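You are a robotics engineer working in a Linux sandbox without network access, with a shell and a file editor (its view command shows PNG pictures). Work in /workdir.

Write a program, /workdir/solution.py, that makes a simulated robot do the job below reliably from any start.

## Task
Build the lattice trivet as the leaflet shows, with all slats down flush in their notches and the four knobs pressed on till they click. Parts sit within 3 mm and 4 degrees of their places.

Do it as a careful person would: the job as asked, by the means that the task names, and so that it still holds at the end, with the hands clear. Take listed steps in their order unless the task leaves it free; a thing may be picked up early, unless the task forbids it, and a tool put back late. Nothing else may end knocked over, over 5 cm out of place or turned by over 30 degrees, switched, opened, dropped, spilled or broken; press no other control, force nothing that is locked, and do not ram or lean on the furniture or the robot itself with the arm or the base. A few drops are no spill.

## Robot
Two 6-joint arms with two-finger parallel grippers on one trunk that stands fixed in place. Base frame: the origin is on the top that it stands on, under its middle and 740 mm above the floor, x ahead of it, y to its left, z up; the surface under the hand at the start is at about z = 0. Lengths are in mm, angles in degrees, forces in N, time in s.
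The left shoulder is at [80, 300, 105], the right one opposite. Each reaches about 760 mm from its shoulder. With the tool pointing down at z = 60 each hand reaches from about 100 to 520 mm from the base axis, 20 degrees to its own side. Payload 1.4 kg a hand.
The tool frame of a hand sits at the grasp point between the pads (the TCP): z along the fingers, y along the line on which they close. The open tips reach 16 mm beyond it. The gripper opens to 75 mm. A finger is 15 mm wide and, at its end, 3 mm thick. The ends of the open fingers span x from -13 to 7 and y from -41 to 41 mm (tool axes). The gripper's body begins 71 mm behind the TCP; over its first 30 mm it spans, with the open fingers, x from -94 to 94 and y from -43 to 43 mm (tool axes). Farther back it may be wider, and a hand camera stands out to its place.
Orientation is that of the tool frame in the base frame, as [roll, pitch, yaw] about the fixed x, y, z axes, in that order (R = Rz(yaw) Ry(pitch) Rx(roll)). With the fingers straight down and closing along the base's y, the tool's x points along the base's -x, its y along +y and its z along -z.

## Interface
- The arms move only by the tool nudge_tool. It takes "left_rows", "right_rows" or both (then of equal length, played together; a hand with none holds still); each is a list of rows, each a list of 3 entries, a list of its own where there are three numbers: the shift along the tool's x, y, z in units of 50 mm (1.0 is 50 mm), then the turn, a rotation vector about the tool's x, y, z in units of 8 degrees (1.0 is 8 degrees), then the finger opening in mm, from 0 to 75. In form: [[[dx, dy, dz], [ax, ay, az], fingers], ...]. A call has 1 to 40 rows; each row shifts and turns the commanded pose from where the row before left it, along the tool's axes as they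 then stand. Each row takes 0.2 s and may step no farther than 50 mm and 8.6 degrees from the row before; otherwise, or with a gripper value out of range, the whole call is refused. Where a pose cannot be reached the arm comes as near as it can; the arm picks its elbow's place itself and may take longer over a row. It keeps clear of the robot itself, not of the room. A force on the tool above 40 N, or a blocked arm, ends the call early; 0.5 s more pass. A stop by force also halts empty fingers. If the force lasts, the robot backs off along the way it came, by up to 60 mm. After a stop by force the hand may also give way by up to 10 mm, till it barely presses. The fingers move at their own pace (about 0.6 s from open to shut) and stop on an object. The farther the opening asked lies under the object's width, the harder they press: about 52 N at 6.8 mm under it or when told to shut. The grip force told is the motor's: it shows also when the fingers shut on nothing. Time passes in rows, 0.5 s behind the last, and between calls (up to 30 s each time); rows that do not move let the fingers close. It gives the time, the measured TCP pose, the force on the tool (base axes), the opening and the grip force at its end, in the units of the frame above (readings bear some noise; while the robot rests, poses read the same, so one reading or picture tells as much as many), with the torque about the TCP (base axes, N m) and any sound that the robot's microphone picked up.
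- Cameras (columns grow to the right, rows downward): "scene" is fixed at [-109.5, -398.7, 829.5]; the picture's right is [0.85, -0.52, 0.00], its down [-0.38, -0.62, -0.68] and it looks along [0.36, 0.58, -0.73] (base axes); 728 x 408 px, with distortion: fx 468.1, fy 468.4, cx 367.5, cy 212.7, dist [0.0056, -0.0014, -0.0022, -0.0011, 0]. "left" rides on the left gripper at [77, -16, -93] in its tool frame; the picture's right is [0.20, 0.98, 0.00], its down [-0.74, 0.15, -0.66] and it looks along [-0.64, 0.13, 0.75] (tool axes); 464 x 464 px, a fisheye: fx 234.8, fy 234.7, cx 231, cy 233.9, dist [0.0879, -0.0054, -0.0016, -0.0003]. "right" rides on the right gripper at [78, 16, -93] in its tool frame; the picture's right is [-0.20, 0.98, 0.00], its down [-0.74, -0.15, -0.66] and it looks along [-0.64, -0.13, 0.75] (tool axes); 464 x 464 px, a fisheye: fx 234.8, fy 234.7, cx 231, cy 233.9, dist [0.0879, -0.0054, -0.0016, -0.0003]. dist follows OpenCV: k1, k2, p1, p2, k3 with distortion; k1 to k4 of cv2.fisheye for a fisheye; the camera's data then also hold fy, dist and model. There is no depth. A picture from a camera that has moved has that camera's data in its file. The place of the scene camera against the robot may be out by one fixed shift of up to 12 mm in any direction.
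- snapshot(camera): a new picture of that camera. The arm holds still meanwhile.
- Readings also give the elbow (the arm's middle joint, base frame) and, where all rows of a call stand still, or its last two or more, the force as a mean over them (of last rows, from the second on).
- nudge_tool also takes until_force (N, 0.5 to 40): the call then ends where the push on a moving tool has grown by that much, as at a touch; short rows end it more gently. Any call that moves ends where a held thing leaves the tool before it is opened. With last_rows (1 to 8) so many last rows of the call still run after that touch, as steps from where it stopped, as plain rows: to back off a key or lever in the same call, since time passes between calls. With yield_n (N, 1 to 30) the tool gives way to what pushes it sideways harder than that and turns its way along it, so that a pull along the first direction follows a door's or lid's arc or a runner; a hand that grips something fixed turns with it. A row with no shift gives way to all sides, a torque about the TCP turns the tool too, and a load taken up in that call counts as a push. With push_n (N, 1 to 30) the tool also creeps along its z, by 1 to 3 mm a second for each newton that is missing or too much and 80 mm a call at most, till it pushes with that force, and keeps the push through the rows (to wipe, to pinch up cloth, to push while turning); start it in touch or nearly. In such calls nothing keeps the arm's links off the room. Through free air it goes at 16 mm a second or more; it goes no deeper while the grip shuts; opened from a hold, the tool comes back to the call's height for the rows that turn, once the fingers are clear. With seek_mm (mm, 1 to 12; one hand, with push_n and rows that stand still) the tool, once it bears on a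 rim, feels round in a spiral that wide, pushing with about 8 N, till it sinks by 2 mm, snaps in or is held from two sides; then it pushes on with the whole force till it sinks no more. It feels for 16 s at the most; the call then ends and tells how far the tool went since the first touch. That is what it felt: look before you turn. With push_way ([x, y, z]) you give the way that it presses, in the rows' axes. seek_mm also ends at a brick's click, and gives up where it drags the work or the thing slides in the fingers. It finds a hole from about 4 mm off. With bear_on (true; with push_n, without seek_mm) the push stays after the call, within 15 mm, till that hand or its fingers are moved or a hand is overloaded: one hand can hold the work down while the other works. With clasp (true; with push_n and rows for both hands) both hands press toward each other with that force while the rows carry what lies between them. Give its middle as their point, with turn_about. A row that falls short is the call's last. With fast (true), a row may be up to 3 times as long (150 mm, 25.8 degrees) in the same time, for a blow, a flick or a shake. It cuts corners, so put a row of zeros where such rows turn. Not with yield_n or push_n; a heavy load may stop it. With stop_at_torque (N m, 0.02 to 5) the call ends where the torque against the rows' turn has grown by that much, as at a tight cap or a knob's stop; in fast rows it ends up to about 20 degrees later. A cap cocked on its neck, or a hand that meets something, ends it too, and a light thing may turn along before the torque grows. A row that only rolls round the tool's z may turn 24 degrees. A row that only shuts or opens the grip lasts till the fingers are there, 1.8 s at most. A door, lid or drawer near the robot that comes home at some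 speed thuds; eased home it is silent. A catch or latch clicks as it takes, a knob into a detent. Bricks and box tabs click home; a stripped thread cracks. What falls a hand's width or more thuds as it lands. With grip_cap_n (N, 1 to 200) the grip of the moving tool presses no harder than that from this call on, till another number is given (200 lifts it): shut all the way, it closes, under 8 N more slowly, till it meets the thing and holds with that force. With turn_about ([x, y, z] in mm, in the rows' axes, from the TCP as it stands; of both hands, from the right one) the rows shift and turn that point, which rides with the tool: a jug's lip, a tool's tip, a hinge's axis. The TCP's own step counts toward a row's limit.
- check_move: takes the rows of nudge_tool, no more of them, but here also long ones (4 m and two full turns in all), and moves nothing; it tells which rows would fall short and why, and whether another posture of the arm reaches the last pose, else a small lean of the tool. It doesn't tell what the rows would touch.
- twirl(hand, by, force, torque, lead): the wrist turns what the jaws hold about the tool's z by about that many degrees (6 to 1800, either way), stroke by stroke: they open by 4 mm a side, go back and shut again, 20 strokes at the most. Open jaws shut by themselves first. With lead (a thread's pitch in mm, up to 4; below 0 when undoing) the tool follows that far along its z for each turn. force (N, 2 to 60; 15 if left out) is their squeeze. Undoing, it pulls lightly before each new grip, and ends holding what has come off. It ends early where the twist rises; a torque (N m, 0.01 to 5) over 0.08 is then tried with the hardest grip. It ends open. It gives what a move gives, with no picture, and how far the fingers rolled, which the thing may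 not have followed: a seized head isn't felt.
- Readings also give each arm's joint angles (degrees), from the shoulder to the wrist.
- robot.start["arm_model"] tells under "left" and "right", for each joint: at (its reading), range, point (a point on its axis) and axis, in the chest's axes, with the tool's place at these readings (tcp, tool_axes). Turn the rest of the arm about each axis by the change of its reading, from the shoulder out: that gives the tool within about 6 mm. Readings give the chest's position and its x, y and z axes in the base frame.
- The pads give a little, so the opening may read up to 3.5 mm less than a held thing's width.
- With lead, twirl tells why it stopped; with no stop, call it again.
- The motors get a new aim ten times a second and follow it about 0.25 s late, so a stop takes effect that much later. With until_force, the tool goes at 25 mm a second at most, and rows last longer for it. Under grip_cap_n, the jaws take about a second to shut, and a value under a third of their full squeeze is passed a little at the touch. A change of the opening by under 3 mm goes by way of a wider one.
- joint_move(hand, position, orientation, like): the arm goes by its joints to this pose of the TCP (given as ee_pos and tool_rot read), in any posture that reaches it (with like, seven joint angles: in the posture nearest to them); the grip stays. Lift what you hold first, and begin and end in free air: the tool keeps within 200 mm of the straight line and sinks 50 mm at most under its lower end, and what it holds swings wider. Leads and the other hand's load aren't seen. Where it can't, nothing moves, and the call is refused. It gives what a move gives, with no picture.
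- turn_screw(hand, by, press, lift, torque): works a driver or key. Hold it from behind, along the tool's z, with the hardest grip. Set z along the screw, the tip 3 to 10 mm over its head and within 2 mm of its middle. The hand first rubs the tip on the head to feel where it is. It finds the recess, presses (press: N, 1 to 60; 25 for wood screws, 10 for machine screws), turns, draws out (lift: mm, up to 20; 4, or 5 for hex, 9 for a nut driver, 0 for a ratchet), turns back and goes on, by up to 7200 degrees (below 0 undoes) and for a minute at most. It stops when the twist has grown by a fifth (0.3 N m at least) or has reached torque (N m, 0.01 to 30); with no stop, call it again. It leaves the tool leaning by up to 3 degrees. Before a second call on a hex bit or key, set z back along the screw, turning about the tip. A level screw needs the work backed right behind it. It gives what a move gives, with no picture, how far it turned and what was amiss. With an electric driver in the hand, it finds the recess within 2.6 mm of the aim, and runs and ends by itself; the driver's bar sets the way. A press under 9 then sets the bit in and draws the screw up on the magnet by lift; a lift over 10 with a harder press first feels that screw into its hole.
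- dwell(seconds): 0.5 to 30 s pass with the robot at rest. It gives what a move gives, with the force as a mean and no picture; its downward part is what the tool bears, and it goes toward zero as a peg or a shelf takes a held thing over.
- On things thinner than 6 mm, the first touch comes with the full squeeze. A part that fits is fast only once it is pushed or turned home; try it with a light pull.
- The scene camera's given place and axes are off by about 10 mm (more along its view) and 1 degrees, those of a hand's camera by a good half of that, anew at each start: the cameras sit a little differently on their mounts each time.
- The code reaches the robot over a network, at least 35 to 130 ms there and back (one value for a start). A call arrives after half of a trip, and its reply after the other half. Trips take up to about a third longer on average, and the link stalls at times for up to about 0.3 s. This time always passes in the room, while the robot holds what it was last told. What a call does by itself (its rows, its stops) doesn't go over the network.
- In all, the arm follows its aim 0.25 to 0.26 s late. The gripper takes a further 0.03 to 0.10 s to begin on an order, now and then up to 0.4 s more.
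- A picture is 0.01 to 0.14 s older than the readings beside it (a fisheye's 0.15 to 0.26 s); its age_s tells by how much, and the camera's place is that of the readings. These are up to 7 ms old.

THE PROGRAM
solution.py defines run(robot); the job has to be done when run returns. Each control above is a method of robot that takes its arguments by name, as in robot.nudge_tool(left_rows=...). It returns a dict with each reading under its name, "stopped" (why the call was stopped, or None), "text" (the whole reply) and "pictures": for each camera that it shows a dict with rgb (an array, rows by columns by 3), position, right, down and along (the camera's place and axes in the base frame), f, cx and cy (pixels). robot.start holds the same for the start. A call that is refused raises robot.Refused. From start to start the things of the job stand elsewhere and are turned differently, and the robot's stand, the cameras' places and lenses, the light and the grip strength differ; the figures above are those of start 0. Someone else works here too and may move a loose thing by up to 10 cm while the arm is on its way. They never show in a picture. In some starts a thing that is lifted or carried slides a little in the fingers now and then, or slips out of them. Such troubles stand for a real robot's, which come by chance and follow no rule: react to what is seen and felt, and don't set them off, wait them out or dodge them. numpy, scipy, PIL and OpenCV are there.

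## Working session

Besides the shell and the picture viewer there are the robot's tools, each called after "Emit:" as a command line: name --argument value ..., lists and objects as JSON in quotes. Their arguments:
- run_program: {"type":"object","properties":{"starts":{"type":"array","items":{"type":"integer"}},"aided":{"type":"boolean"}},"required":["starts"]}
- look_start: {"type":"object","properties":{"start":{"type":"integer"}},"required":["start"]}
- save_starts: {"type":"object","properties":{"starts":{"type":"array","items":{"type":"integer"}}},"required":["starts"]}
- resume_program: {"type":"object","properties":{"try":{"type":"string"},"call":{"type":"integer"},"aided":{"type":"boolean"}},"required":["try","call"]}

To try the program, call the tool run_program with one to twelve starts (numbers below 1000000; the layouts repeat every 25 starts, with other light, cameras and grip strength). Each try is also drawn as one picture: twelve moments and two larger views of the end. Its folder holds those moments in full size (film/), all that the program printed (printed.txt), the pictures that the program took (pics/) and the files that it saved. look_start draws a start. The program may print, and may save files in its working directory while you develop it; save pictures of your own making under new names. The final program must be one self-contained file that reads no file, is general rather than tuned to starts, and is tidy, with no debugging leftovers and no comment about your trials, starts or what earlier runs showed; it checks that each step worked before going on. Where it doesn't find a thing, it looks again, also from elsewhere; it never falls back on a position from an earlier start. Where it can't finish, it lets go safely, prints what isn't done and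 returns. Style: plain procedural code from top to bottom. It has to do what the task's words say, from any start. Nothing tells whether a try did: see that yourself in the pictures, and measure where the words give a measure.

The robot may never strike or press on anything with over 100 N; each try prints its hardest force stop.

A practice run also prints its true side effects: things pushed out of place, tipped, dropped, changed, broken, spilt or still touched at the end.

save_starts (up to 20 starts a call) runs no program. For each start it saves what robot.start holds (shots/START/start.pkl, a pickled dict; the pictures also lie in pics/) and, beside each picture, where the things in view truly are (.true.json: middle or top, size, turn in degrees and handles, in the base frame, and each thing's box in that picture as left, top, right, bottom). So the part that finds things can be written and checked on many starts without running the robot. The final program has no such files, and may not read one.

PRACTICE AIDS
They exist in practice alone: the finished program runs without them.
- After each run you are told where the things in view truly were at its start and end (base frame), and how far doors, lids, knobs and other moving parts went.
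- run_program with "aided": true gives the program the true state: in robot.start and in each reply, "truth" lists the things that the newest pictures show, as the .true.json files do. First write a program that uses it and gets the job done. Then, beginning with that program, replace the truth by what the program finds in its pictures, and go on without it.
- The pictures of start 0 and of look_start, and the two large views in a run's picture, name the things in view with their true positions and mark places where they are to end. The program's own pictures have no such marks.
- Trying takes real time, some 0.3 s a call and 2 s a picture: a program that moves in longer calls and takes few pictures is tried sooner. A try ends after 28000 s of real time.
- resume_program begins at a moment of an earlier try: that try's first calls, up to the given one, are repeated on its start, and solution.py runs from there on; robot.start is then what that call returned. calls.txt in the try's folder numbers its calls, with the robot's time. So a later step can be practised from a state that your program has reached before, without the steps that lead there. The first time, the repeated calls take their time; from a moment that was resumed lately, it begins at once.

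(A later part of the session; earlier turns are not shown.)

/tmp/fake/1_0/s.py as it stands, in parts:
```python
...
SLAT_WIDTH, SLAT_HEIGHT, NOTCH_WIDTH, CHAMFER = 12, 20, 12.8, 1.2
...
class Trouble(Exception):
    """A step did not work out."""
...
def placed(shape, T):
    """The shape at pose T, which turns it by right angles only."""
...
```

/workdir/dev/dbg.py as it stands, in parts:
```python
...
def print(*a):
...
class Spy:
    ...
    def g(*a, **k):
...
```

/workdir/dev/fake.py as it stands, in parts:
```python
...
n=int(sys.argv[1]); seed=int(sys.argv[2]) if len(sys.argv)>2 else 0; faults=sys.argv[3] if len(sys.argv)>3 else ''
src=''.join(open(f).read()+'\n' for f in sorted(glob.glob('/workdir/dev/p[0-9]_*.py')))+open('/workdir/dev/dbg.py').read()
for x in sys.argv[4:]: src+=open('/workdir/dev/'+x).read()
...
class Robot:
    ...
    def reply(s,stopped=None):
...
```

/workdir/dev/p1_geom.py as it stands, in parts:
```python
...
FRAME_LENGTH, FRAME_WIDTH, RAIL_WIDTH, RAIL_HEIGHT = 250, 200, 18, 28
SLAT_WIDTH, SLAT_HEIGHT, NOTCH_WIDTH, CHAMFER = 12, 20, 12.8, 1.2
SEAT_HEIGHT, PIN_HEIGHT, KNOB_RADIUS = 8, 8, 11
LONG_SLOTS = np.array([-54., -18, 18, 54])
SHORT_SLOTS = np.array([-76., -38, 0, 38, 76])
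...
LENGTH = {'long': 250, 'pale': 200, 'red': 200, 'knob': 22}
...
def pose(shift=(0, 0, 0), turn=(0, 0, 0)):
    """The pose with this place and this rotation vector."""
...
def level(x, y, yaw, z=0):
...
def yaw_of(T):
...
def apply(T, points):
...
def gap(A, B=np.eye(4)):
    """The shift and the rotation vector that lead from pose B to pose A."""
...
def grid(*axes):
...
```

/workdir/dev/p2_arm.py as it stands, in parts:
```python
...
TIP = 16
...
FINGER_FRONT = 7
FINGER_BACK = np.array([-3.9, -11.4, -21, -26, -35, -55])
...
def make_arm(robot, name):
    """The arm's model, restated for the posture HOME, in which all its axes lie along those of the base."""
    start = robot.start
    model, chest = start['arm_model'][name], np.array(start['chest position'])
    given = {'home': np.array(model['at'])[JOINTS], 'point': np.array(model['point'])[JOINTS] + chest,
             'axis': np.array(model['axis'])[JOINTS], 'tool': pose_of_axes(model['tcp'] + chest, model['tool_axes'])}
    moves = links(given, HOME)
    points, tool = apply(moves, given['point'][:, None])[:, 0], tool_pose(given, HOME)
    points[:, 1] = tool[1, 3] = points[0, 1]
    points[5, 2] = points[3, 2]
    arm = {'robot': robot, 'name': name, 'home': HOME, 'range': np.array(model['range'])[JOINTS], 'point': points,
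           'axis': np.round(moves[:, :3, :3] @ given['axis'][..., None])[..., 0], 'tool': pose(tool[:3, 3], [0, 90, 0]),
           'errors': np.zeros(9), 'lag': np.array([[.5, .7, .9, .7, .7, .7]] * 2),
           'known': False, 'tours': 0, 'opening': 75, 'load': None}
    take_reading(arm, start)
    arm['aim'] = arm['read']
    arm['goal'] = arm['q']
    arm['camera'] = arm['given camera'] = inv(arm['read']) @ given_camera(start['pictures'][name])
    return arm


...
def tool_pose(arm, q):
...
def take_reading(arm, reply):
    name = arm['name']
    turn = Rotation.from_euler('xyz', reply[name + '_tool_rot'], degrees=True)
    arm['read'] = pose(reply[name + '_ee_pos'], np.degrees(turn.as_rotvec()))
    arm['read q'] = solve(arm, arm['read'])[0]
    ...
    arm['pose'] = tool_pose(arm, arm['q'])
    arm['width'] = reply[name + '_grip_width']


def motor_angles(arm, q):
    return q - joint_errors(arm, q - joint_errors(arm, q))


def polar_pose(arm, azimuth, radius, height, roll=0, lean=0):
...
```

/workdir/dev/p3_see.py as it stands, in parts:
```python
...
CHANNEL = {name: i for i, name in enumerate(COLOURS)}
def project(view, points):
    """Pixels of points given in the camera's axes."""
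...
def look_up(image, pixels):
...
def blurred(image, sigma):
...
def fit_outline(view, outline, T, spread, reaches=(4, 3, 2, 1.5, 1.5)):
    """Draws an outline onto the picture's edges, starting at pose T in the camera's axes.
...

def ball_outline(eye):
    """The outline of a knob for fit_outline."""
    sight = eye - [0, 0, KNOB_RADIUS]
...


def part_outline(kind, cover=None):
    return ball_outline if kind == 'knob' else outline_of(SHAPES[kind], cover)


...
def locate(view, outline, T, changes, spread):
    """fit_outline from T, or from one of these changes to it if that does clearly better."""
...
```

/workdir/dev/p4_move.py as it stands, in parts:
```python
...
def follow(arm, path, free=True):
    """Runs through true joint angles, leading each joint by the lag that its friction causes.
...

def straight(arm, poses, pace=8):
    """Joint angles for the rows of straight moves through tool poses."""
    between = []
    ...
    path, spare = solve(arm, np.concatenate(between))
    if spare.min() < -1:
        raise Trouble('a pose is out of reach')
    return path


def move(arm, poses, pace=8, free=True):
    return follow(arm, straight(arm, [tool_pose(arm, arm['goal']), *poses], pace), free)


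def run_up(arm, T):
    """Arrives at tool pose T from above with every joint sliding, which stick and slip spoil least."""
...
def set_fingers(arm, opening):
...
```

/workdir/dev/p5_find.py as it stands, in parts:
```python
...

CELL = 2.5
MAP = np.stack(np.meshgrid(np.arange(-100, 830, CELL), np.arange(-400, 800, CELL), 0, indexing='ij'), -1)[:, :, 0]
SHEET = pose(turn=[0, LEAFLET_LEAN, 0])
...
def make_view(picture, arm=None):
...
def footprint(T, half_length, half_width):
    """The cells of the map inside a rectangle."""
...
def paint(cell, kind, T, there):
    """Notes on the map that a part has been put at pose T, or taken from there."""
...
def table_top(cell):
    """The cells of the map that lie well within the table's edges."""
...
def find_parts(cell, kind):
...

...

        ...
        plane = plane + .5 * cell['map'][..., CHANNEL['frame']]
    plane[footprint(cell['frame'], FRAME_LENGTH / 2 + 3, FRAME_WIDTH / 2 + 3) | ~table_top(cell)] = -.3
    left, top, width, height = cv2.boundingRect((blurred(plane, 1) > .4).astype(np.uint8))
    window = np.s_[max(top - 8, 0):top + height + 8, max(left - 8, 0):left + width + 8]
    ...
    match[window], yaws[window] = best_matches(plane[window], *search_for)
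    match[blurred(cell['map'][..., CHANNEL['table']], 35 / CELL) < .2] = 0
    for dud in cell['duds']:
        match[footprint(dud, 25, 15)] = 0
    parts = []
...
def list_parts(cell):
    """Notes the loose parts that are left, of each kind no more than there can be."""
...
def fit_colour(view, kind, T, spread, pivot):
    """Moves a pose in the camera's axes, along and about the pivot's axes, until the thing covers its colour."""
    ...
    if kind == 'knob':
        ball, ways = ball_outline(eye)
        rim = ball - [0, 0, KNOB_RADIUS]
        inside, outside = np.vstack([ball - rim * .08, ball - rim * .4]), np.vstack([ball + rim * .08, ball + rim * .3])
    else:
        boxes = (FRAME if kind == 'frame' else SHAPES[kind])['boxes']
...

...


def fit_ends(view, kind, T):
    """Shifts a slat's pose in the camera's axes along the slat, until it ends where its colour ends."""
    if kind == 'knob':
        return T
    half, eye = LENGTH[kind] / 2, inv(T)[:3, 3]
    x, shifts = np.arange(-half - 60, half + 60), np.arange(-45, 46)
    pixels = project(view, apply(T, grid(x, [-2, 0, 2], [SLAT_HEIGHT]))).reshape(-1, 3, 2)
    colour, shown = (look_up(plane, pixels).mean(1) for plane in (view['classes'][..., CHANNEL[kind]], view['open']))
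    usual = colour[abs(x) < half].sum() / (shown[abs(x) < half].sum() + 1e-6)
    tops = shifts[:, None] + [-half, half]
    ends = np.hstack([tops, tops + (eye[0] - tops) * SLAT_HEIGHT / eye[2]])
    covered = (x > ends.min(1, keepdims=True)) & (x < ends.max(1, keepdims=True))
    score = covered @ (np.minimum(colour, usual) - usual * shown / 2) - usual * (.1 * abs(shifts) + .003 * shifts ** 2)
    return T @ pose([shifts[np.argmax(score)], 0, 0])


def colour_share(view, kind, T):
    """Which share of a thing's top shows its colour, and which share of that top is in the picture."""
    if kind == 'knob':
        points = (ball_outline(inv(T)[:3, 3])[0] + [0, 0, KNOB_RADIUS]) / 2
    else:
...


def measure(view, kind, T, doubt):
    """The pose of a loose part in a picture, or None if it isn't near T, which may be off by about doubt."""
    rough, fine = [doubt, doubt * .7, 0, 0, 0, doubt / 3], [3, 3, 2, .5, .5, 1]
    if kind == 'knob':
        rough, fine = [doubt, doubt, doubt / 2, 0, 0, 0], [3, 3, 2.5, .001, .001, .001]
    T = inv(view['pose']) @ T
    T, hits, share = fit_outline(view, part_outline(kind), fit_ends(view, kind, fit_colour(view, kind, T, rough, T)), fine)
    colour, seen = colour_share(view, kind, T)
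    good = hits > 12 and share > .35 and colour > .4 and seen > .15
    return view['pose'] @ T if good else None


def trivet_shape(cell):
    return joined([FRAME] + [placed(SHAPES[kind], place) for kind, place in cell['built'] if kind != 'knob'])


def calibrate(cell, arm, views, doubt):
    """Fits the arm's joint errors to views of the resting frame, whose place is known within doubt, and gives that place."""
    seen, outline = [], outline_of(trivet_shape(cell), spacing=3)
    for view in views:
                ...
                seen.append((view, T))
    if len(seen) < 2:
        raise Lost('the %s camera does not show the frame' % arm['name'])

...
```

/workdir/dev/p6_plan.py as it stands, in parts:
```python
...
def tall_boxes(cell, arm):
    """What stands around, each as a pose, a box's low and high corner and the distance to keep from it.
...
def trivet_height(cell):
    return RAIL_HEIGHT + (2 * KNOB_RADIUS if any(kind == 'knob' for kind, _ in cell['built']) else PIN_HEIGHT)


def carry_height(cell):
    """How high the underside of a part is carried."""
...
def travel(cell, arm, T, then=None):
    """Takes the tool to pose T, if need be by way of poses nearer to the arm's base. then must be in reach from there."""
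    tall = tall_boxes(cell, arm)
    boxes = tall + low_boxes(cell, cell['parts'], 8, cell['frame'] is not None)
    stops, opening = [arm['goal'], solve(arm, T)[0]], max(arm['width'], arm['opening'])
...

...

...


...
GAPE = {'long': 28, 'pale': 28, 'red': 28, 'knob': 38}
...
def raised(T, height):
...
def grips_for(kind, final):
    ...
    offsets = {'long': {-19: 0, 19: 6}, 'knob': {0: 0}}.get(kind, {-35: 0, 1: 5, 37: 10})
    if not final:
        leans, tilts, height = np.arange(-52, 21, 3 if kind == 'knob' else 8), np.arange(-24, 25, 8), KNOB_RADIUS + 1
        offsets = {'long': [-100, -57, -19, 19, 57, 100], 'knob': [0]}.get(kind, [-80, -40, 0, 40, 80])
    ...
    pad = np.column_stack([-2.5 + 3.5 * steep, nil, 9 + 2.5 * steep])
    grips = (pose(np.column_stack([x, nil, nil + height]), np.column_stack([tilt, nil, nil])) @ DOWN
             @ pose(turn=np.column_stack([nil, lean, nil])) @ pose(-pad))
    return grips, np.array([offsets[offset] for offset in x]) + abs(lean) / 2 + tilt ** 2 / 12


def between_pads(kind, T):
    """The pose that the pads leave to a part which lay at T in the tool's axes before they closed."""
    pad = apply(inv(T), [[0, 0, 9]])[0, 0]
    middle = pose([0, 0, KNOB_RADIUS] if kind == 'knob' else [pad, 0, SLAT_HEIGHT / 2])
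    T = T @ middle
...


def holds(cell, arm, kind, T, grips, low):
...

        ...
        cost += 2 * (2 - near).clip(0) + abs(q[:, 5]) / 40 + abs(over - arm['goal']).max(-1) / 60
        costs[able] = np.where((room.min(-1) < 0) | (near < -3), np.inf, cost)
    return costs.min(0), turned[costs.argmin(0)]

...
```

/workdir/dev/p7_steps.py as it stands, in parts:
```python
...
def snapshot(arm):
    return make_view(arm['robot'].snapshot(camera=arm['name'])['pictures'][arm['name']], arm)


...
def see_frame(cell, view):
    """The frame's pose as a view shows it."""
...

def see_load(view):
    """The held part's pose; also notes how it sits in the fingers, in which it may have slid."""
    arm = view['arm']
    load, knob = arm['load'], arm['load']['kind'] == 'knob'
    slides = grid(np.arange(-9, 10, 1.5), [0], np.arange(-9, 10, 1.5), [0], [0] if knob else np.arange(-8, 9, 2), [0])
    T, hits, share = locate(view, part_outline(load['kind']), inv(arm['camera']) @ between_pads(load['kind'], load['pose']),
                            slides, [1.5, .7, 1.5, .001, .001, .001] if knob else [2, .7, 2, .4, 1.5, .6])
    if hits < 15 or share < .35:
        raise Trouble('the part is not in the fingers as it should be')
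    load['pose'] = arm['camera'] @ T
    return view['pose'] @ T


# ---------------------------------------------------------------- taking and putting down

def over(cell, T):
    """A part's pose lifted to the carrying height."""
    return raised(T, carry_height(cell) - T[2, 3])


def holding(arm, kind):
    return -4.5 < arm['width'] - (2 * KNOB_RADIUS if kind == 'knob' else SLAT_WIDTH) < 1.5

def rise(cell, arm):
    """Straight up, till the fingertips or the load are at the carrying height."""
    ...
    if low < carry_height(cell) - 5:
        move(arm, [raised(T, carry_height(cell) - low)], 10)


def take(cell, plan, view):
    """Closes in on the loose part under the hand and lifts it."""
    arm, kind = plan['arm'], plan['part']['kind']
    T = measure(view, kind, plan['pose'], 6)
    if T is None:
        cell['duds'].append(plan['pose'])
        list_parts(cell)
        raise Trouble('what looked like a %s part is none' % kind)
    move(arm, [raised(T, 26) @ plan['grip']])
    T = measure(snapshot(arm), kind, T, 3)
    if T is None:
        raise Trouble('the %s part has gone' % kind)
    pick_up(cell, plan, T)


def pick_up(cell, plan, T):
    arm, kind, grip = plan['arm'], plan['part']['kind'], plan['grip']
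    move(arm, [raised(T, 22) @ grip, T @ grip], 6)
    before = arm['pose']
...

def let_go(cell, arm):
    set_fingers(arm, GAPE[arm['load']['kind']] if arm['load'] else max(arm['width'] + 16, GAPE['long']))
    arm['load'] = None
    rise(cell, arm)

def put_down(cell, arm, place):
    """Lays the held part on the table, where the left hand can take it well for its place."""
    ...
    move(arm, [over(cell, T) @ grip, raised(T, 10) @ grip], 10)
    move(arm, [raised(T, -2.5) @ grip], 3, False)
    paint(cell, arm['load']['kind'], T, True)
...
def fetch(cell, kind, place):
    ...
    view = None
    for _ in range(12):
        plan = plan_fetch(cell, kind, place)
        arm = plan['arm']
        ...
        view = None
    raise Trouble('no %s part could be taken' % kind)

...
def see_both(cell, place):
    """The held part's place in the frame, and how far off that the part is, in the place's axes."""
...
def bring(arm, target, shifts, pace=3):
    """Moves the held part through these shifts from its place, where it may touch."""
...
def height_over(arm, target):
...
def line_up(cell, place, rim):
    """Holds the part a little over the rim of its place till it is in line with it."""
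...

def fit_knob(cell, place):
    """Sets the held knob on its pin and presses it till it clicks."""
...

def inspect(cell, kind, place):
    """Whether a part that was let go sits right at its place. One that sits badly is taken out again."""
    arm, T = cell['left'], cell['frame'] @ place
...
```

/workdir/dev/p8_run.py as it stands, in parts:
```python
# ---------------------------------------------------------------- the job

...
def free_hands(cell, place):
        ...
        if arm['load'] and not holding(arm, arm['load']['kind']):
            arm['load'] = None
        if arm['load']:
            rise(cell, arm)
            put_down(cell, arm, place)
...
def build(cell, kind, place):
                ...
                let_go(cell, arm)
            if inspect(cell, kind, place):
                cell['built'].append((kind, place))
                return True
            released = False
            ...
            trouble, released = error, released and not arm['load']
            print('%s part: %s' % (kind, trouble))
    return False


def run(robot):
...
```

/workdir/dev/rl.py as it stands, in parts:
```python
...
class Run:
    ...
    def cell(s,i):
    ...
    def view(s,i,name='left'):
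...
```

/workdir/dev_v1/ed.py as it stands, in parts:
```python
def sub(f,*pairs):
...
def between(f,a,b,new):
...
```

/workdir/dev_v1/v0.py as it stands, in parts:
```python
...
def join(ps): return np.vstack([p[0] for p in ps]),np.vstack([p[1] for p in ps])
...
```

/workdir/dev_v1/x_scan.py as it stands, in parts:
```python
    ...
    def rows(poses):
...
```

```bash
cd /workdir; export OMP_NUM_THREADS=1 OPENBLAS_NUM_THREADS=1; python3 dev/t34.py | awk '$4<10' | cut -c1-130 | sort -k4,4n | head -50; grep -h -B3 "heard: snap" runs/015_start*/log.txt | grep -v RAW | cut -c1-120 | head -40
```

```text
10 425 z 0.0 tilt 1 off [-12.92  -4.93] h 20 s 0.57 ring in tool [-2.73  1.22  8.18] tips [1.93 1.11] w 19.9
13 135 z 0.0 tilt 1 off [-0.05 -0.01] h 35 s 0.83 ring in tool [10.54 -0.05  7.51] tips [1.36 3.47] w 18.1
13 165 z 0.0 tilt 1 off [-88.51  72.01] h 14 s 0.19 ring in tool [-91.58  21.13 126.44] tips [1.44 9.93] w 20.6
1 359 z 1.0 tilt 1 off [-0.3  -0.51] h 35 s 0.97 ring in tool [ 3.91  0.02 11.42] tips [5.46 2.44] w 20.4
1 361 z 1.0 tilt 1 off [ 0.27 -0.91] h 34 s 0.94 ring in tool [ 4.27  0.02 10.93] tips [5.08 1.56] w 20.4
10 427 z 1.0 tilt 2 off [-12.21  -5.62] h 22 s 0.67 ring in tool [-2.51  1.25  8.06] tips [1.7  0.97] w 19.9
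13 55 z 1.0 tilt 0 off [0.35 0.15] h 34 s 0.79 ring in tool [ 8.76 -0.4  10.22] tips [2.99 0.95] w 19.7
2 429 z 1.0 tilt 1 off [-0.06 -0.25] h 32 s 0.94 ring in tool [ 3.21 -0.07 10.12] tips [4.29 1.48] w 19.8
2 431 z 1.0 tilt 2 off [ 0.37 -0.43] h 33 s 0.97 ring in tool [ 3.8  -0.11  9.4 ] tips [3.74 0.31] w 19.8
20 53 z 1.0 tilt 0 off [-0.18 -0.01] h 21 s 0.51 ring in tool [ 5.84  0.04 11.26] tips [4.78 1.7 ] w 20.7
5 331 z 1.0 tilt 1 off [ 0.21 -0.34] h 31 s 0.89 ring in tool [-0.03  0.07  8.27] tips [1.38 1.21] w 20.3
3 55 z 2.0 tilt 0 off [1.28 0.41] h 32 s 0.97 ring in tool [-0.99 -0.32  6.05] tips [-1.01 -0.93] w 20.4
13 167 z 3.0 tilt 0 off [360.4  137.31] h 0 s 0.00 ring in tool [ 188.62  -41.02 -225.08] tips [1.2  9.74] w 20.6
13 169 z 4.0 tilt 0 off [ -27.36 -125.01] h 26 s 0.53 ring in tool [-9.74  5.   24.1 ] tips [0.91 9.46] w 20.6
13 133 z 5.0 tilt 1 off [0.79 0.36] h 38 s 0.90 ring in tool [10.92 -0.26  7.07] tips [0.93 2.9 ] w 18.1
20 47 z 6.0 tilt 0 off [ 1.04 -0.11] h 34 s 0.81 ring in tool [ 5.81 -0.16 12.41] tips [5.87 2.93] w 20.7
3 49 z 6.0 tilt 1 off [0.38 0.56] h 22 s 0.63 ring in tool [-1.97 -0.01  7.85] tips [0.9  0.84] w 20.5
23 307 z 7.0 tilt 1 off [1.85 0.21] h 32 s 0.94 ring in tool [0.52 0.02 8.56] tips [1.51 1.6 ] w 20.2
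0 279 z 8.0 tilt 1 off [ 4.47 -0.77] h 34 s 0.94 ring in tool [ 0.08 -0.14  8.72] tips [3.08 1.13] w 20.2
0 355 z 8.0 tilt 1 off [6.42 0.02] h 22 s 0.63 ring in tool [ 1.64 -0.1   9.23] tips [2.31 2.15] w 19.8
1 330 z 8.0 tilt 2 off [5.4  0.61] h 33 s 1.00 ring in tool [0.13 0.09 8.89] tips [1.97 1.84] w 20.0
10 339 z 8.0 tilt 4 off [2.64 1.01] h 27 s 0.75 ring in tool [ 6.47 -0.39  7.96] tips [0.97 0.84] w 20.0
10 429 z 8.0 tilt 1 off [-6.99 -1.01] h 24 s 0.73 ring in tool [-1.81  0.03  7.64] tips [1.32 0.5 ] w 19.9
10 431 z 8.0 tilt 1 off [-4.82 -2.01] h 22 s 0.67 ring in tool [-1.71 -0.04  7.44] tips [1.2  0.29] w 19.9
10 433 z 8.0 tilt 1 off [-4.6  -1.28] h 21 s 0.66 ring in tool [-1.7  -0.03  7.58] tips [1.32 0.42] w 19.9
10 435 z 8.0 tilt 1 off [-4.46 -0.93] h 17 s 0.53 ring in tool [-1.48 -0.15  7.25] tips [0.98 0.07] w 19.9
10 439 z 8.0 tilt 1 off [-5.36 -2.67] h 22 s 0.69 ring in tool [-1.8   0.07  7.51] tips [1.28 0.37] w 19.9
10 441 z 8.0 tilt 1 off [-5.84 -1.63] h 22 s 0.69 ring in tool [-1.67 -0.03  7.35] tips [1.11 0.19] w 19.9
10 443 z 8.0 tilt 1 off [-3.58 -1.91] h 21 s 0.66 ring in tool [-1.81  0.01  7.59] tips [1.36 0.45] w 19.9
10 445 z 8.0 tilt 1 off [-4.46 -2.01] h 18 s 0.56 ring in tool [-1.75  0.02  7.54] tips [1.33 0.39] w 19.9
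10 447 z 8.0 tilt 1 off [-3.84 -1.88] h 21 s 0.66 ring in tool [-1.71 -0.05  7.48] tips [1.27 0.33] w 19.9
13 49 z 8.0 tilt 2 off [2.44 0.76] h 41 s 0.95 ring in tool [ 8.68 -0.41 10.79] tips [3.57 1.45] w 19.7
2 343 z 8.0 tilt 1 off [-4.17 -0.66] h 28 s 0.76 ring in tool [-3.24  0.07 10.49] tips [1.21 3.81] w 20.4
2 345 z 8.0 tilt 1 off [-5.73 -0.71] h 25 s 0.68 ring in tool [-3.05  0.01 10.47] tips [1.23 3.83] w 20.4
2 347 z 8.0 tilt 1 off [-5.94 -0.41] h 25 s 0.69 ring in tool [-2.8  -0.26 10.29] tips [1.04 3.74] w 20.4
2 353 z 8.0 tilt 1 off [-5.97 -0.83] h 25 s 0.69 ring in tool [-2.76 -0.29 10.29] tips [1.04 3.76] w 20.4
20 130 z 8.0 tilt 0 off [5.6  0.73] h 31 s 0.84 ring in tool [6.14 0.01 7.84] tips [0.81 2.56] w 19.5
20 189 z 8.0 tilt 1 off [4.44 0.98] h 35 s 0.97 ring in tool [ 4.03 -0.23  7.34] tips [0.36 0.27] w 20.6
3 72 z 8.0 tilt 3 off [-3.99 -1.27] h 32 s 0.94 ring in tool [-0.97  0.    8.19] tips [1.24 1.18] w 20.6
3 74 z 8.0 tilt 3 off [-3.71 -1.13] h 30 s 0.88 ring in tool [-0.84 -0.04  8.  ] tips [1.04 0.99] w 20.6
3 78 z 8.0 tilt 3 off [-3.69 -1.17] h 29 s 0.85 ring in tool [-0.9  0.   8.1] tips [1.11 1.1 ] w 20.6
5 360 z 8.0 tilt 5 off [ 4.69 -0.92] h 26 s 0.67 ring in tool [ 6.35 -0.06  8.51] tips [1.58 0.92] w 19.9
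5 381 z 8.0 tilt 2 off [3.27 0.94] h 23 s 0.66 ring in tool [ 1.95 -0.21  8.23] tips [1.27 1.17] w 20.6
7 112 z 8.0 tilt 3 off [3.69 1.14] h 30 s 0.91 ring in tool [ 2.54 -0.34  7.41] tips [0.36 0.49] w 20.1
7 133 z 8.0 tilt 3 off [3.65 0.46] h 33 s 0.97 ring in tool [ 1.19 -0.24  7.88] tips [0.92 0.85] w 20.6
7 139 z 8.0 tilt 4 off [3.26 0.81] h 32 s 0.97 ring in tool [ 1.31 -0.34  7.53] tips [0.45 0.62] w 20.6
7 47 z 8.0 tilt 2 off [4.55 0.9 ] h 31 s 0.89 ring in tool [ 3.64 -0.25  8.31] tips [1.3  1.32] w 20.6
8 404 z 8.0 tilt 1 off [ 4.32 -0.72] h 31 s 0.91 ring in tool [0.37 0.01 8.17] tips [1.26 1.11] w 20.1
8 431 z 8.0 tilt 2 off [ 4.62 -0.34] h 31 s 0.91 ring in tool [ 2.48 -0.02  8.22] tips [1.25 1.17] w 20.0
0 386 z 9.0 tilt 2 off [ 2.42 -0.16] h 39 s 0.95 ring in tool [ 9.37 -0.19  7.92] tips [0.98 1.22] w 19.0
 107 c50    move 3 z48 miss [ 1.25  0.81  4.83 -0.04  0.06  0.39] F [2.8, 2.4, 4.8] w 19.7
 107 c50   HEIGHT -3.2
 108 c51    KEYS {'heard': 'snap'}
 108 c51    TEXT ['heard: snap']
--
 270 c133   MISS [ 2.    0.01 -1.07 -0.12 -0.47  0.05] frame (340,199,53) load [ 6.86 -0.13 23.97 -0.19 -9.97 -0.09]
 274 c134    KEYS {'stopped in row 3 (left hand)': 'it sank and bears again, or is held from two sides; the commanded po
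 274 c134    STOP stopped in row 3 (left hand): it sank and bears again, or is held from two sides; the commanded pose i
 274 c134    TEXT ['heard: snap', 'stopped in row 3 (left hand): it sank and bears again, or is held from two sides; the
--
 786 c431       fit v431 n2637 hits 631 share 0.77 [ 0.59 -0.39  0.45 -0.16 -0.17  0.21]
 786 c431   MISS [-0.97  0.52 -0.43  0.38  3.15 -1.04] frame (360,181,48) load [ 6.18  0.09 18.49 -0.18 15.21 -0.22]
 788 c432    KEYS {'heard': 'snap'}
 788 c432    TEXT ['heard: snap']
--
 105 c48    move 3 z42 miss [ 0.67  0.82  5.97 -0.58 -0.65  0.66] F [0.2, 0.1, 2.1] w 20.7
 105 c48   HEIGHT -2.0
 107 c49    KEYS {'heard': 'snap'}
 107 c49    TEXT ['heard: snap']
--
  99 c49       fit v49 n1458 hits 351 share 0.74 [ 0.25  0.55  0.25 -0.52  0.04  0.21]
  99 c49   MISS [-0.61 -0.63  3.85  0.23 -0.2  -0.25] frame (239,218,-89) load [-1.63  0.07 19.02  0.45  0.49 -0.16]
 102 c50    KEYS {'heard': 'snap'}
 102 c50    TEXT ['heard: snap']
```

```bash
cd /workdir; rm -rf dev_v2; mkdir dev_v2; cp dev/p*_*.py dev/fake.py dev/dbg.py dev_v2/; cat > /tmp/e1.py <<'E'
import sys; sys.path.insert(0,'/workdir/dev')
from ed import *
sub('p1_geom.py',("SEAT_HEIGHT, PIN_HEIGHT, KNOB_RADIUS = 8, 8, 11\n","SEAT_HEIGHT, PIN_HEIGHT, KNOB_HEIGHT = 8, 8, 22\nKNOB_AXES, KNOB_MIDDLE = np.array([10.7, 10.7, 13.1]), np.array([0., 0, 9])\n"))
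between('p3_see.py','def ball_outline','def part_outline','''def knob_outline(eye):
    """The outline of a knob for fit_outline: that of an ellipsoid whose foot is cut off."""
    sight = (eye - KNOB_MIDDLE) / KNOB_AXES
    ahead, sine = sight / norm(sight), min(1 / norm(sight), .9)
    across = np.cross(ahead, [0, 1, 0]) / norm(np.cross(ahead, [0, 1, 0]))
    angles = np.linspace(0, 2 * np.pi, 72, endpoint=False)[:, None]
    spokes = np.cos(angles) * across + np.sin(angles) * np.cross(ahead, across)
    points = KNOB_MIDDLE + KNOB_AXES * (spokes * np.sqrt(1 - sine ** 2) + ahead * sine)
    ways, there = np.cross(ahead, spokes) * KNOB_AXES, points[:, 2] > .5
    return points[there], ways[there] / norm(ways[there], axis=1, keepdims=True)


''')
sub('p3_see.py',('ball_outline','knob_outline'))
sub('p5_find.py',('''        ball, ways = ball_outline(eye)
        rim = ball - [0, 0, KNOB_RADIUS]
        inside, outside = np.vstack([ball - rim * .08, ball - rim * .4]), np.vstack([ball + rim * .08, ball + rim * .3])
''','''        rim = knob_outline(eye)[0] - KNOB_MIDDLE
        inside, outside = KNOB_MIDDLE + np.vstack([rim * .92, rim * .6]), KNOB_MIDDLE + np.vstack([rim * 1.08, rim * 1.3])
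'''),("(ball_outline(inv(T)[:3, 3])[0] + [0, 0, KNOB_RADIUS]) / 2","(knob_outline(inv(T)[:3, 3])[0] + KNOB_MIDDLE) / 2"),
("""    plane[footprint(cell['frame'], FRAME_LENGTH / 2 + 3, FRAME_WIDTH / 2 + 3) | ~table_top(cell)] = -.3
""","""    plane[footprint(cell['frame'], FRAME_LENGTH / 2 + 3, FRAME_WIDTH / 2 + 3) | ~table_top(cell)] = -.3
"""),
("""    match[blurred(cell['map'][..., CHANNEL['table']], 35 / CELL) < .2] = 0
""","""    match[blurred(cell['map'][..., CHANNEL['table']], 35 / CELL) < .2] = 0
    match[norm(MAP - cell['frame'][:3, 3], axis=-1) > WORK_RADIUS] = 0
"""),("CELL = 2.5\n","CELL, WORK_RADIUS = 2.5, 540\n"))
between('p5_find.py','def fit_ends','def colour_share','''def fit_ends(view, kind, T):
    """Shifts a slat's pose in the camera's axes along the slat, until it ends where the bare table begins."""
    half, eye, middle = LENGTH[kind] / 2, inv(T)[:3, 3], SLAT_HEIGHT / 2
    x, shifts = np.arange(-2 * half - 20, 2 * half + 20), np.arange(-half, half + 1)
    pixels = project(view, apply(T, grid(x, [-3, 0, 3], [middle]))).reshape(-1, 3, 2)
    classes, shown = look_up(view['classes'], pixels), look_up(view['open'], pixels).min(1)
    own, bare = classes[..., CHANNEL[kind]].max(1), classes[..., CHANNEL['table']].min(1)
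    corners = grid([-half, half], [0, SLAT_HEIGHT])
    ends = eye[0] + (shifts[:, None] + corners[:, 0] - eye[0]) * (eye[2] - middle) / (eye[2] - corners[:, 1])
    covered = (x > ends.min(1, keepdims=True)) & (x < ends.max(1, keepdims=True))
    score = covered @ (shown * (.4 + .6 * own - 4 * bare)) - .2 * abs(shifts)
    return T @ pose([shifts[np.argmax(score)], 0, 0])


''')
between('p5_find.py','def measure','def trivet_shape','''def measure(view, kind, T, doubt):
    """The pose of a loose part in a picture, or None if it isn't near T, which may be off by about doubt.

    One picture cannot tell how far off a knob is, so it keeps the height of T.
    """
    T = inv(view['pose']) @ T
    if kind == 'knob':
        T = fit_colour(view, kind, T, [doubt, doubt, 0, 0, 0, 0], T)
        T, hits, share = fit_outline(view, knob_outline, T, [3, 3, .01, .001, .001, .001])
    else:
        T = fit_ends(view, kind, fit_colour(view, kind, T, [0, doubt * .7, 0, 0, 0, doubt / 3], T))
        T, hits, share = locate(view, part_outline(kind), T, grid(np.arange(-14, 15), [-1, 0, 1], [-3, 0, 3], [0], [0], [0]),
                                [3, 3, 2, .5, .5, 1])
    colour, seen = colour_share(view, kind, T)
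    good = hits > 12 and share > .35 and colour > .4 and seen > .15
    return view['pose'] @ T if good else None


''')
E
python3 /tmp/e1.py; export OMP_NUM_THREADS=1 OPENBLAS_NUM_THREADS=1; cat > dev/t36.py <<'E'
# slat measure on logged pictures, with disturbed starting poses
exec(open('dev/rl.py').read())
rg=np.random.default_rng(0); rows=[]
for d in sorted(glob.glob('runs/015_start*'))[int(sys.argv[1])::2]:
    R=Run(d[5:]); txt=open(d+'/log.txt').read().split('\n'); tr={e['id']:e['things'] for t,e in R.LOG if t=='truth'}
    for i,es in R.fits.items():
        e=es[0]
        if len(es)==1 and 100<len(e['pts'])<900 and 20<e['view']['opening']<40:
            kind=[l.split()[3] for l in txt if ' c%d '%i in l and 'colour' in l]
            if not kind or kind[0]=='knob': continue
            kind=kind[0]; plan=[l for l in txt if 'PLAN' in l and int(l.split()[1][1:])<=i][-1]
            v=R.view(i,plan.split()[4]); W=v['pose']@e['T']; W=level(*W[:2,3],yaw_of(W)); low=v['pose'][2,3]<160
            c=[x for x in tr[i] if abs(max(x['size'])-LENGTH[kind])<5 and 'frame' not in x['name'] and x['centre'][2]<14]
            if not c: continue
            t=min(c,key=lambda x:norm(apply(inv(W),[x['centre']])[0,:2]*[.1,1])); off=apply(inv(W),[t['centre']])[0]
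            out=[]
            for s in ((0,) if low else (0,-70,40)):
                T=measure(v,kind,W@level(s+rg.normal(0,2),rg.normal(0,2),rg.normal(0,1)),3 if low else 6); out.append(None if T is None else (inv(W)@T)[0,3].round(1))
            bad=any(o is None or abs(o)>3 for o in out) or e['share']<.5
            rows.append(bad)
            if bad: print(d[14:],i,kind,'low' if low else 'high','share %.2f'%e['share'],'true',off[:2].round(),[o if o is None else float(o) for o in out])
print(len(rows),sum(rows))
E
(python3 dev/t36.py 0 > /tmp/o0 2>&1 & python3 dev/t36.py 1 > /tmp/o1 2>&1; wait); cat /tmp/o0 /tmp/o1 | head -70
```

```text
Traceback (most recent call last):
  File "/workdir/dev/t36.py", line 2, in <module>
    exec(open('dev/rl.py').read())
    ~~~~^^^^^^^^^^^^^^^^^^^^^^^^^^
  File "<string>", line 2, in <module>
  File "<string>", line 2, in <module>
  File "dev/p6_plan.py", line 119, in <module>
    GRIP_HEIGHT = {'long': 12.5, 'pale': 18, 'red': 18, 'knob': KNOB_RADIUS + 1}
                                                                ^^^^^^^^^^^
NameError: name 'KNOB_RADIUS' is not defined. Did you mean: 'WORK_RADIUS'?
Traceback (most recent call last):
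  File "/workdir/dev/t36.py", line 2, in <module>
    exec(open('dev/rl.py').read())
    ~~~~^^^^^^^^^^^^^^^^^^^^^^^^^^
  File "<string>", line 2, in <module>
  File "<string>", line 2, in <module>
  File "dev/p6_plan.py", line 119, in <module>
    GRIP_HEIGHT = {'long': 12.5, 'pale': 18, 'red': 18, 'knob': KNOB_RADIUS + 1}
                                                                ^^^^^^^^^^^
NameError: name 'KNOB_RADIUS' is not defined. Did you mean: 'WORK_RADIUS'?
```

```bash
cd /workdir; export OMP_NUM_THREADS=1 OPENBLAS_NUM_THREADS=1; cat > /tmp/s1.py <<'E'
import pickle,glob,numpy as np,sys
exec(open('/workdir/dev/p1_geom.py').read()); np.set_printoptions(precision=1,suppress=True,linewidth=200)
for d in sorted(glob.glob('/workdir/runs/%s_start*'%sys.argv[1])):
    L=pickle.load(open(d+'/log.pkl','rb')); prev=None; out=[]; al=[]
    for t,e in L:
        if t=='state':
            ld=e['cell']['left']['load']
            if ld and prev and ld['kind']==prev['kind']!='knob' and e['id']-pid<8:
                pad=apply(inv(prev['pose']),[[0,0,9]])[0]; g=gap(inv(prev['pose']@pose(pad))@ld['pose']@pose(pad)); al.append(g)
                if norm(g[:3])>2.8 or abs(g[4])>1.6: out.append('c%d %s %s'%(e['id'],ld['kind'],g[[0,2,4]]))
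            prev=ld; pid=e['id']
    print(d[-12:],len(al),' | '.join(out))
E
python3 /tmp/s1.py 015 | cut -c1-330
```

```text
s/015_start0 50 c54 long [ 0.2 -1.2 -4.5]
s/015_start1 47 c63 long [ 1.  -4.  -0.5] | c72 long [-0.6 -0.  -4.7] | c100 long [ 0.8 -6.1 -0.8]
/015_start10 40 
/015_start13 78 c235 long [ 2.1 -2.1 -1.2] | c266 long [ 0.3 -0.5 -2.7] | c303 long [ 0.8  0.4 -2. ] | c337 long [ 3.7 -1.6  1.3] | c377 pale [ 1.9 -1.8 10.6] | c379 pale [-0.3 -1.5  3.1] | c428 pale [ 0.1 -1.4 -2.3] | c443 pale [ 0.3 -1.1 -1.8] | c448 pale [ 0.1 -1.3 -2.2]
s/015_start2 57 c51 long [ 1.8 -1.3 -1.7] | c60 long [0.3 0.4 3.1] | c105 long [ 8.9 -3.7  0.5] | c214 long [-0.  -0.4 -2.1]
/015_start20 34 c297 long [-1.8  2.5 -0.1] | c359 pale [-1.8 -1.   2.7] | c421 red [ 1.4 -6.4 -8.6]
/015_start21 45 
/015_start23 51 c43 long [ 0.6 -3.1  0.5] | c118 long [ 0.  -0.6 -4.1] | c158 long [-9.1  0.3  0.5] | c168 long [ 0.9 -2.2  1.7] | c261 red [-0.8  0.1  2.7]
s/015_start3 64 c231 long [ 1.5 -2.3 -1.8]
s/015_start5 43 c218 red [-1.4 -2.1 -3.1] | c278 red [-2.1  0.2 -1.7]
s/015_start7 73 c292 long [-1.1  2.7 -0.1] | c367 long [-0.8  0.7 -2.3] | c369 long [ 0.2 -0.1 -3.3] | c372 long [ 0.  -0.5 -2. ] | c374 long [ 0.  -0.2 -1.9] | c376 long [-0.4  1.3 -3.5] | c378 long [ 0.2 -1.  -3. ] | c380 long [ 0.1 -0.8 -2.4] | c382 long [ 0.  -0.3 -1.9] | c384 long [-0.  -0.3 -1.8] | c403 long [-0.1 -0.4 -3.
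s/015_start8 51 c157 pale [-0.2  2.9  0.4] | c179 pale [-1.6  3.   0.4] | c207 pale [-5.1  1.8 -0. ]
```

```bash
cd /workdir; cat > /tmp/e2.py <<'E'
import sys; sys.path.insert(0,'/workdir/dev')
from ed import *
sub('p2_arm.py',("'known': False, 'tours': 0, 'opening': 75, 'load': None}","'known': False, 'tours': 0, 'opening': 75, 'load': None, 'clicked': False, 'sent to': [], 'unlucky': []}"),
("""    arm['width'] = reply[name + '_grip_width']
""","""    arm['width'] = reply[name + '_grip_width']
    listen(arm, reply)


def listen(arm, reply):
    arm['clicked'] |= any(sound in str(reply.get('heard')) for sound in ('snap', 'click'))
"""))
sub('p4_move.py',('''def straight(arm, poses, pace=8):
    """Joint angles for the rows of straight moves through tool poses."""''','''def straight(arm, poses, pace=8, slack=1):
    """Joint angles for the rows of straight moves through tool poses, which may lie out of reach by slack."""'''),
("""    if spare.min() < -1:
        raise Trouble('a pose is out of reach')
    return path
""","""    if spare.min() < -slack:
        raise Trouble('a pose is out of reach')
    return path.clip(*arm['range'].T)
"""),
("""def move(arm, poses, pace=8, free=True):
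    return follow(arm, straight(arm, [tool_pose(arm, arm['goal']), *poses], pace), free)""",
"""def move(arm, poses, pace=8, free=True, slack=1):
    return follow(arm, straight(arm, [tool_pose(arm, arm['goal']), *poses], pace, slack), free)"""))
sub('p6_plan.py',("(2 * KNOB_RADIUS if any","(KNOB_HEIGHT if any"),
("GRIP_HEIGHT = {'long': 12.5, 'pale': 18, 'red': 18, 'knob': KNOB_RADIUS + 1}\n","GRIP_HEIGHT = {'long': 12.5, 'pale': 18, 'red': 18, 'knob': 9.3}\n"),
("middle = pose([0, 0, KNOB_RADIUS] if","middle = pose(KNOB_MIDDLE if"),
("""    tall = tall_boxes(cell, arm)
    boxes = tall""","""    arm['sent to'], tall = [T], tall_boxes(cell, arm)
    boxes = tall"""),
("""        costs[able] = np.where((room.min(-1) < 0) | (near < -3), np.inf, cost)
""","""        for unlucky in arm['unlucky']:
            cost += 15 * (norm(gap(tools[able], unlucky) * [1, 1, 0, 1, 1, 1], axis=-1) < 25)
        costs[able] = np.where((room.min(-1) < 0) | (near < -3), np.inf, cost)
"""))
between('p6_plan.py',"    if not final:\n        leans","    grips = (pose(np.column","""    if not final and kind == 'knob':
        leans = np.arange(-52, 21, 3)
    elif not final:
        leans, tilts, height = np.arange(-52, 21, 8), np.arange(-24, 25, 8), 12
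        offsets = {x: abs(x) / 10 for x in ([-100, -57, -19, 19, 57, 100] if kind == 'long' else [-80, -40, 0, 40, 80])}
    x, lean, tilt = grid(list(offsets), leans, tilts).T
    nil, steep = 0 * x, np.clip(-lean / 45, 0, 1)
    pad = [1.5, 0, 12] if kind == 'knob' else np.column_stack([-2.5 + 3.5 * steep, nil, 9 + 2.5 * steep])
""")
sub('p6_plan.py',("@ pose(-pad))","@ inv(pose(pad)))"))
sub('p7_steps.py',("""    return make_view(arm['robot'].snapshot(camera=arm['name'])['pictures'][arm['name']], arm)
""","""    reply = arm['robot'].snapshot(camera=arm['name'])
    listen(arm, reply)
    return make_view(reply['pictures'][arm['name']], arm)
"""),
("(2 * KNOB_RADIUS if kind == 'knob' else SLAT_WIDTH) < 1.5","(2 * KNOB_AXES[0] if kind == 'knob' else SLAT_WIDTH) < 1.5"),
("        move(arm, [raised(T, carry_height(cell) - low)], 10)","        move(arm, [raised(T, min(15, (carry_height(cell) - low) / 2)), raised(T, carry_height(cell) - low)], 9, slack=30)"),
("        move(arm, [raised(T, -2.5) @ grip], 3, False)","        move(arm, [raised(T, -4) @ grip], 3, False)") if 0 else ("    move(arm, [raised(T, -2.5) @ grip], 3, False)","    move(arm, [raised(T, -4.5) @ grip], 3, False)"),
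("""    set_fingers(arm, GAPE[arm['load']['kind']] if arm['load'] else max(arm['width'] + 16, GAPE['long']))
    arm['load'] = None
""","""    arm['load'] = None
    set_fingers(arm, np.clip(arm['width'] + 17, GAPE['long'], 75))
"""))
between('p7_steps.py',"def see_load","# ------",'''def see_load(view):
    """The held part's pose; also notes how it sits in the fingers, in which it may have slid.

    How high a knob sits does not show: that is found by touch.
    """
    arm = view['arm']
    load = arm['load']
    if load['kind'] == 'knob':
        slides, spread = grid(np.arange(-12, 12.5, .5), [-.7, 0, .7], [0], [0], [0], [0]), [1.5, .4, .01, .001, .001, .001]
    else:
        shifts = np.arange(-10.5, 11, 1.5)
        slides, spread = grid(shifts, [0], shifts[:-3], [0], np.arange(-10, 11, 2), [0]), [2, .7, 2, .4, 1.5, .6]
    T = inv(arm['camera']) @ between_pads(load['kind'], load['pose'])
    T, hits, share = locate(view, part_outline(load['kind']), T, slides, spread)
    if hits < 15 or share < .35:
        raise Trouble('the part is not in the fingers as it should be')
    load['pose'] = arm['camera'] @ T
    return view['pose'] @ T


''')
between('p7_steps.py',"def take(","def let_go",'''def feel_table(arm, T, grip):
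    """A knob's pose at the true height of the table, which the open fingertips touch on either side of it."""
    def tips(tool):
        return apply(tool, [[FINGER_FRONT, 0, TIP], [FINGER_BACK[0], 0, TIP]])[:, 2].min()

    move(arm, [raised(T, 20) @ grip], 10)
    move(arm, [raised(T @ grip, -6 - tips(T @ grip))], 4, False)
    return raised(T, tips(arm['pose']) - .2 - T[2, 3])


def take(cell, plan, T):
    """Closes in on the loose part at pose T under the hand and lifts it."""
    arm, kind, grip = plan['arm'], plan['part']['kind'], plan['grip']
    if kind == 'knob':
        T = feel_table(arm, T, grip)
    move(arm, [raised(T, 26) @ grip])
    T = measure(snapshot(arm), kind, T, 3)
    if T is None or norm(gap(T, plan['pose'])[:2]) > 20:
        raise Trouble('the %s part has gone' % kind)
    pick_up(cell, plan, T)


def pick_up(cell, plan, T):
    arm, kind, grip = plan['arm'], plan['part']['kind'], plan['grip']
    move(arm, [raised(T, 22) @ grip, T @ grip], 6)
    for _ in range(2):
        if kind == 'knob' and norm(gap(arm['pose'], T @ grip)[:3] * [.6, .6, 1]) > 1.5:
            run_up(arm, T @ grip)
    before = arm['pose']
    set_fingers(arm, 0)
    if not holding(arm, kind):
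        raise Trouble('the fingers closed to %.1f mm' % arm['width'])
    arm['load'] = {'kind': kind, 'pose': between_pads(kind, inv(before) @ T)}
    cell['parts'] = [part for part in cell['parts'] if part is not plan['part']]
    paint(cell, kind, T, False)
    rise(cell, arm)


''')
between('p7_steps.py',"        take(cell, plan, view)","    raise Trouble('no %s part could","""        T = measure(view, kind, plan['pose'], 6)
        if T is None:
            cell['duds'].append(plan['pose'])
            list_parts(cell)
        elif norm(gap(T, plan['pose'])[:2]) > 12:
            paint(cell, kind, plan['pose'], False)
            paint(cell, kind, T, True)
            list_parts(cell)
        else:
            take(cell, plan, T)
            if plan['final']:
                return
            put_down(cell, arm, place)
            view = None
""")
sub('p7_steps.py',("    for _ in range(12):\n        plan = plan_fetch","    for _ in range(16):\n        plan = plan_fetch"))
between('p7_steps.py',"def fit_knob","def inspect",'''def press_knob(cell, place, target):
    """Lowers the held knob and, if it meets its pin well, presses ever harder till it clicks.

    A knob that rests on top of the pin tells how high it sits in the fingers.
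    """
    arm = cell['left']
    bring(arm, target, [[0, 0, 0]], 2)
    target, miss = see_both(cell, place)
    if miss[2] < PIN_HEIGHT - 3 or (miss[2] < PIN_HEIGHT + 1.5 and norm(miss[:2]) < 2.3):
        for depth in (10, 20, 32):
            if not arm['clicked']:
                bring(arm, target, [[0, 0, -depth]])
            if height_over(arm, target) > PIN_HEIGHT - 3:
                break
    if not arm['clicked'] and miss[2] > PIN_HEIGHT - 2:
        arm['load']['pose'] = arm['load']['pose'] @ pose([0, 0, PIN_HEIGHT - miss[2]])


def fit_knob(cell, place):
    """Sets the held knob on its pin; it is fast once it has clicked."""
    arm = cell['left']
    for _ in range(3):
        target = line_up(cell, place, PIN_HEIGHT)
        arm['clicked'] = False
        with suppress(Trouble):
            press_knob(cell, place, target)
        with suppress(Trouble):
            bring(arm, target, [[0, 0, height_over(arm, target) - 1]])
        if arm['clicked']:
            return
        bring(arm, target, [[0, 0, PIN_HEIGHT + 8]])
    raise Trouble('the knob does not go onto its pin')


def see_placed(cell, view, kind, place):
    """The pose of the slat that sits at a place and how far it is off that, or None if none sits there."""
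    target = see_frame(cell, view) @ place
    outline = part_outline(kind, placed(trivet_shape(cell), inv(place).round()))
    changes = grid(np.arange(-4, 5), [0], np.arange(0, 15, 2), [0], np.arange(-4, 5), [0])
    T, _, share = locate(view, outline, inv(view['pose']) @ target, changes, [2, .3, 1, .3, .5, .15])
    if share < .4 or colour_share(view, kind, T)[0] < .2:
        return None
    return view['pose'] @ T, gap(inv(target) @ view['pose'] @ T)


''')
sub('p7_steps.py',("Whether a part that was let go sits right","Whether a slat that was let go sits right"))
sub('p8_run.py',("            if inspect(cell, kind, place):\n                cell['built'].append((kind, place))\n","            if kind == 'knob' or inspect(cell, kind, place):\n                cell['built'].append((kind, place))\n                arm['unlucky'] = []\n"),
("""            print('%s part: %s' % (kind, trouble))
""","""            print('%s part: %s' % (kind, trouble))
            for hand in (arm, cell['right']):
                hand['unlucky'], hand['sent to'] = hand['unlucky'] + hand['sent to'], []
"""))
sub('p5_find.py',("    if len(seen) < 2:","    if len(seen) < (2 if doubt > 10 else 1):"))
E
python3 /tmp/e2.py; grep -n 'KNOB_RADIUS\|ball_outline' dev/p*_*.py dev/dbg.py;  export OMP_NUM_THREADS=1 OPENBLAS_NUM_THREADS=1; (python3 dev/t36.py 0 > /tmp/o0 2>&1 & python3 dev/t36.py 1 > /tmp/o1 2>&1; wait); cat /tmp/o0 /tmp/o1 | head -70
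```

```text
0 246 red low share 0.77 true [ -1. -13.] [6.6]
2 36 long low share 0.00 true [ 83. -23.] [None]
2 96 long low share 0.56 true [-5. 10.] [5.5]
2 98 long low share 0.49 true [-2. 11.] [9.7]
21 169 long low share 0.42 true [ 43. -10.] [50.9]
21 171 long low share 0.38 true [68. -9.] [75.3]
21 191 long high share 0.40 true [ 7. -9.] [8.5, 8.5, 8.5]
21 253 pale low share 0.19 true [ -3. -14.] [None]
21 258 pale low share 0.09 true [ -1. -13.] [None]
21 261 pale low share 0.24 true [ -3. -13.] [None]
3 282 long high share 0.73 true [-1.  7.] [0.0, -38.2, 0.0]
3 302 long high share 0.76 true [-3.  7.] [-0.0, -44.6, -0.0]
3 353 pale high share 0.66 true [9. 9.] [4.8, 4.9, 1.4]
101 13
1 54 long low share 0.54 true [7. 5.] [9.4]
1 56 long low share 0.48 true [-3.  4.] [0.3]
1 91 long low share 0.44 true [7. 5.] [10.3]
1 93 long low share 0.42 true [-5.  6.] [-0.7]
1 117 long low share 0.55 true [-14.   5.] [-10.0]
1 251 red low share 0.65 true [-12.   0.] [-5.4]
13 368 pale high share 0.58 true [15. -4.] [15.7, 15.6, 15.7]
20 288 long low share 0.58 true [-7. -5.] [-3.5]
23 80 long low share 0.41 true [-8.  1.] [-5.9]
23 82 long low share 0.39 true [-9.  2.] [-8.1]
23 137 long low share 0.31 true [-15.   3.] [-14.3]
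23 142 long low share 0.55 true [-10.   2.] [-8.8]
23 144 long low share 0.39 true [-8. -0.] [-8.6]
5 108 long high share 0.71 true [  3. -15.] [-0.0, -0.0, 37.9]
8 150 pale low share 0.65 true [-14.  -4.] [3.2]
107 15
```

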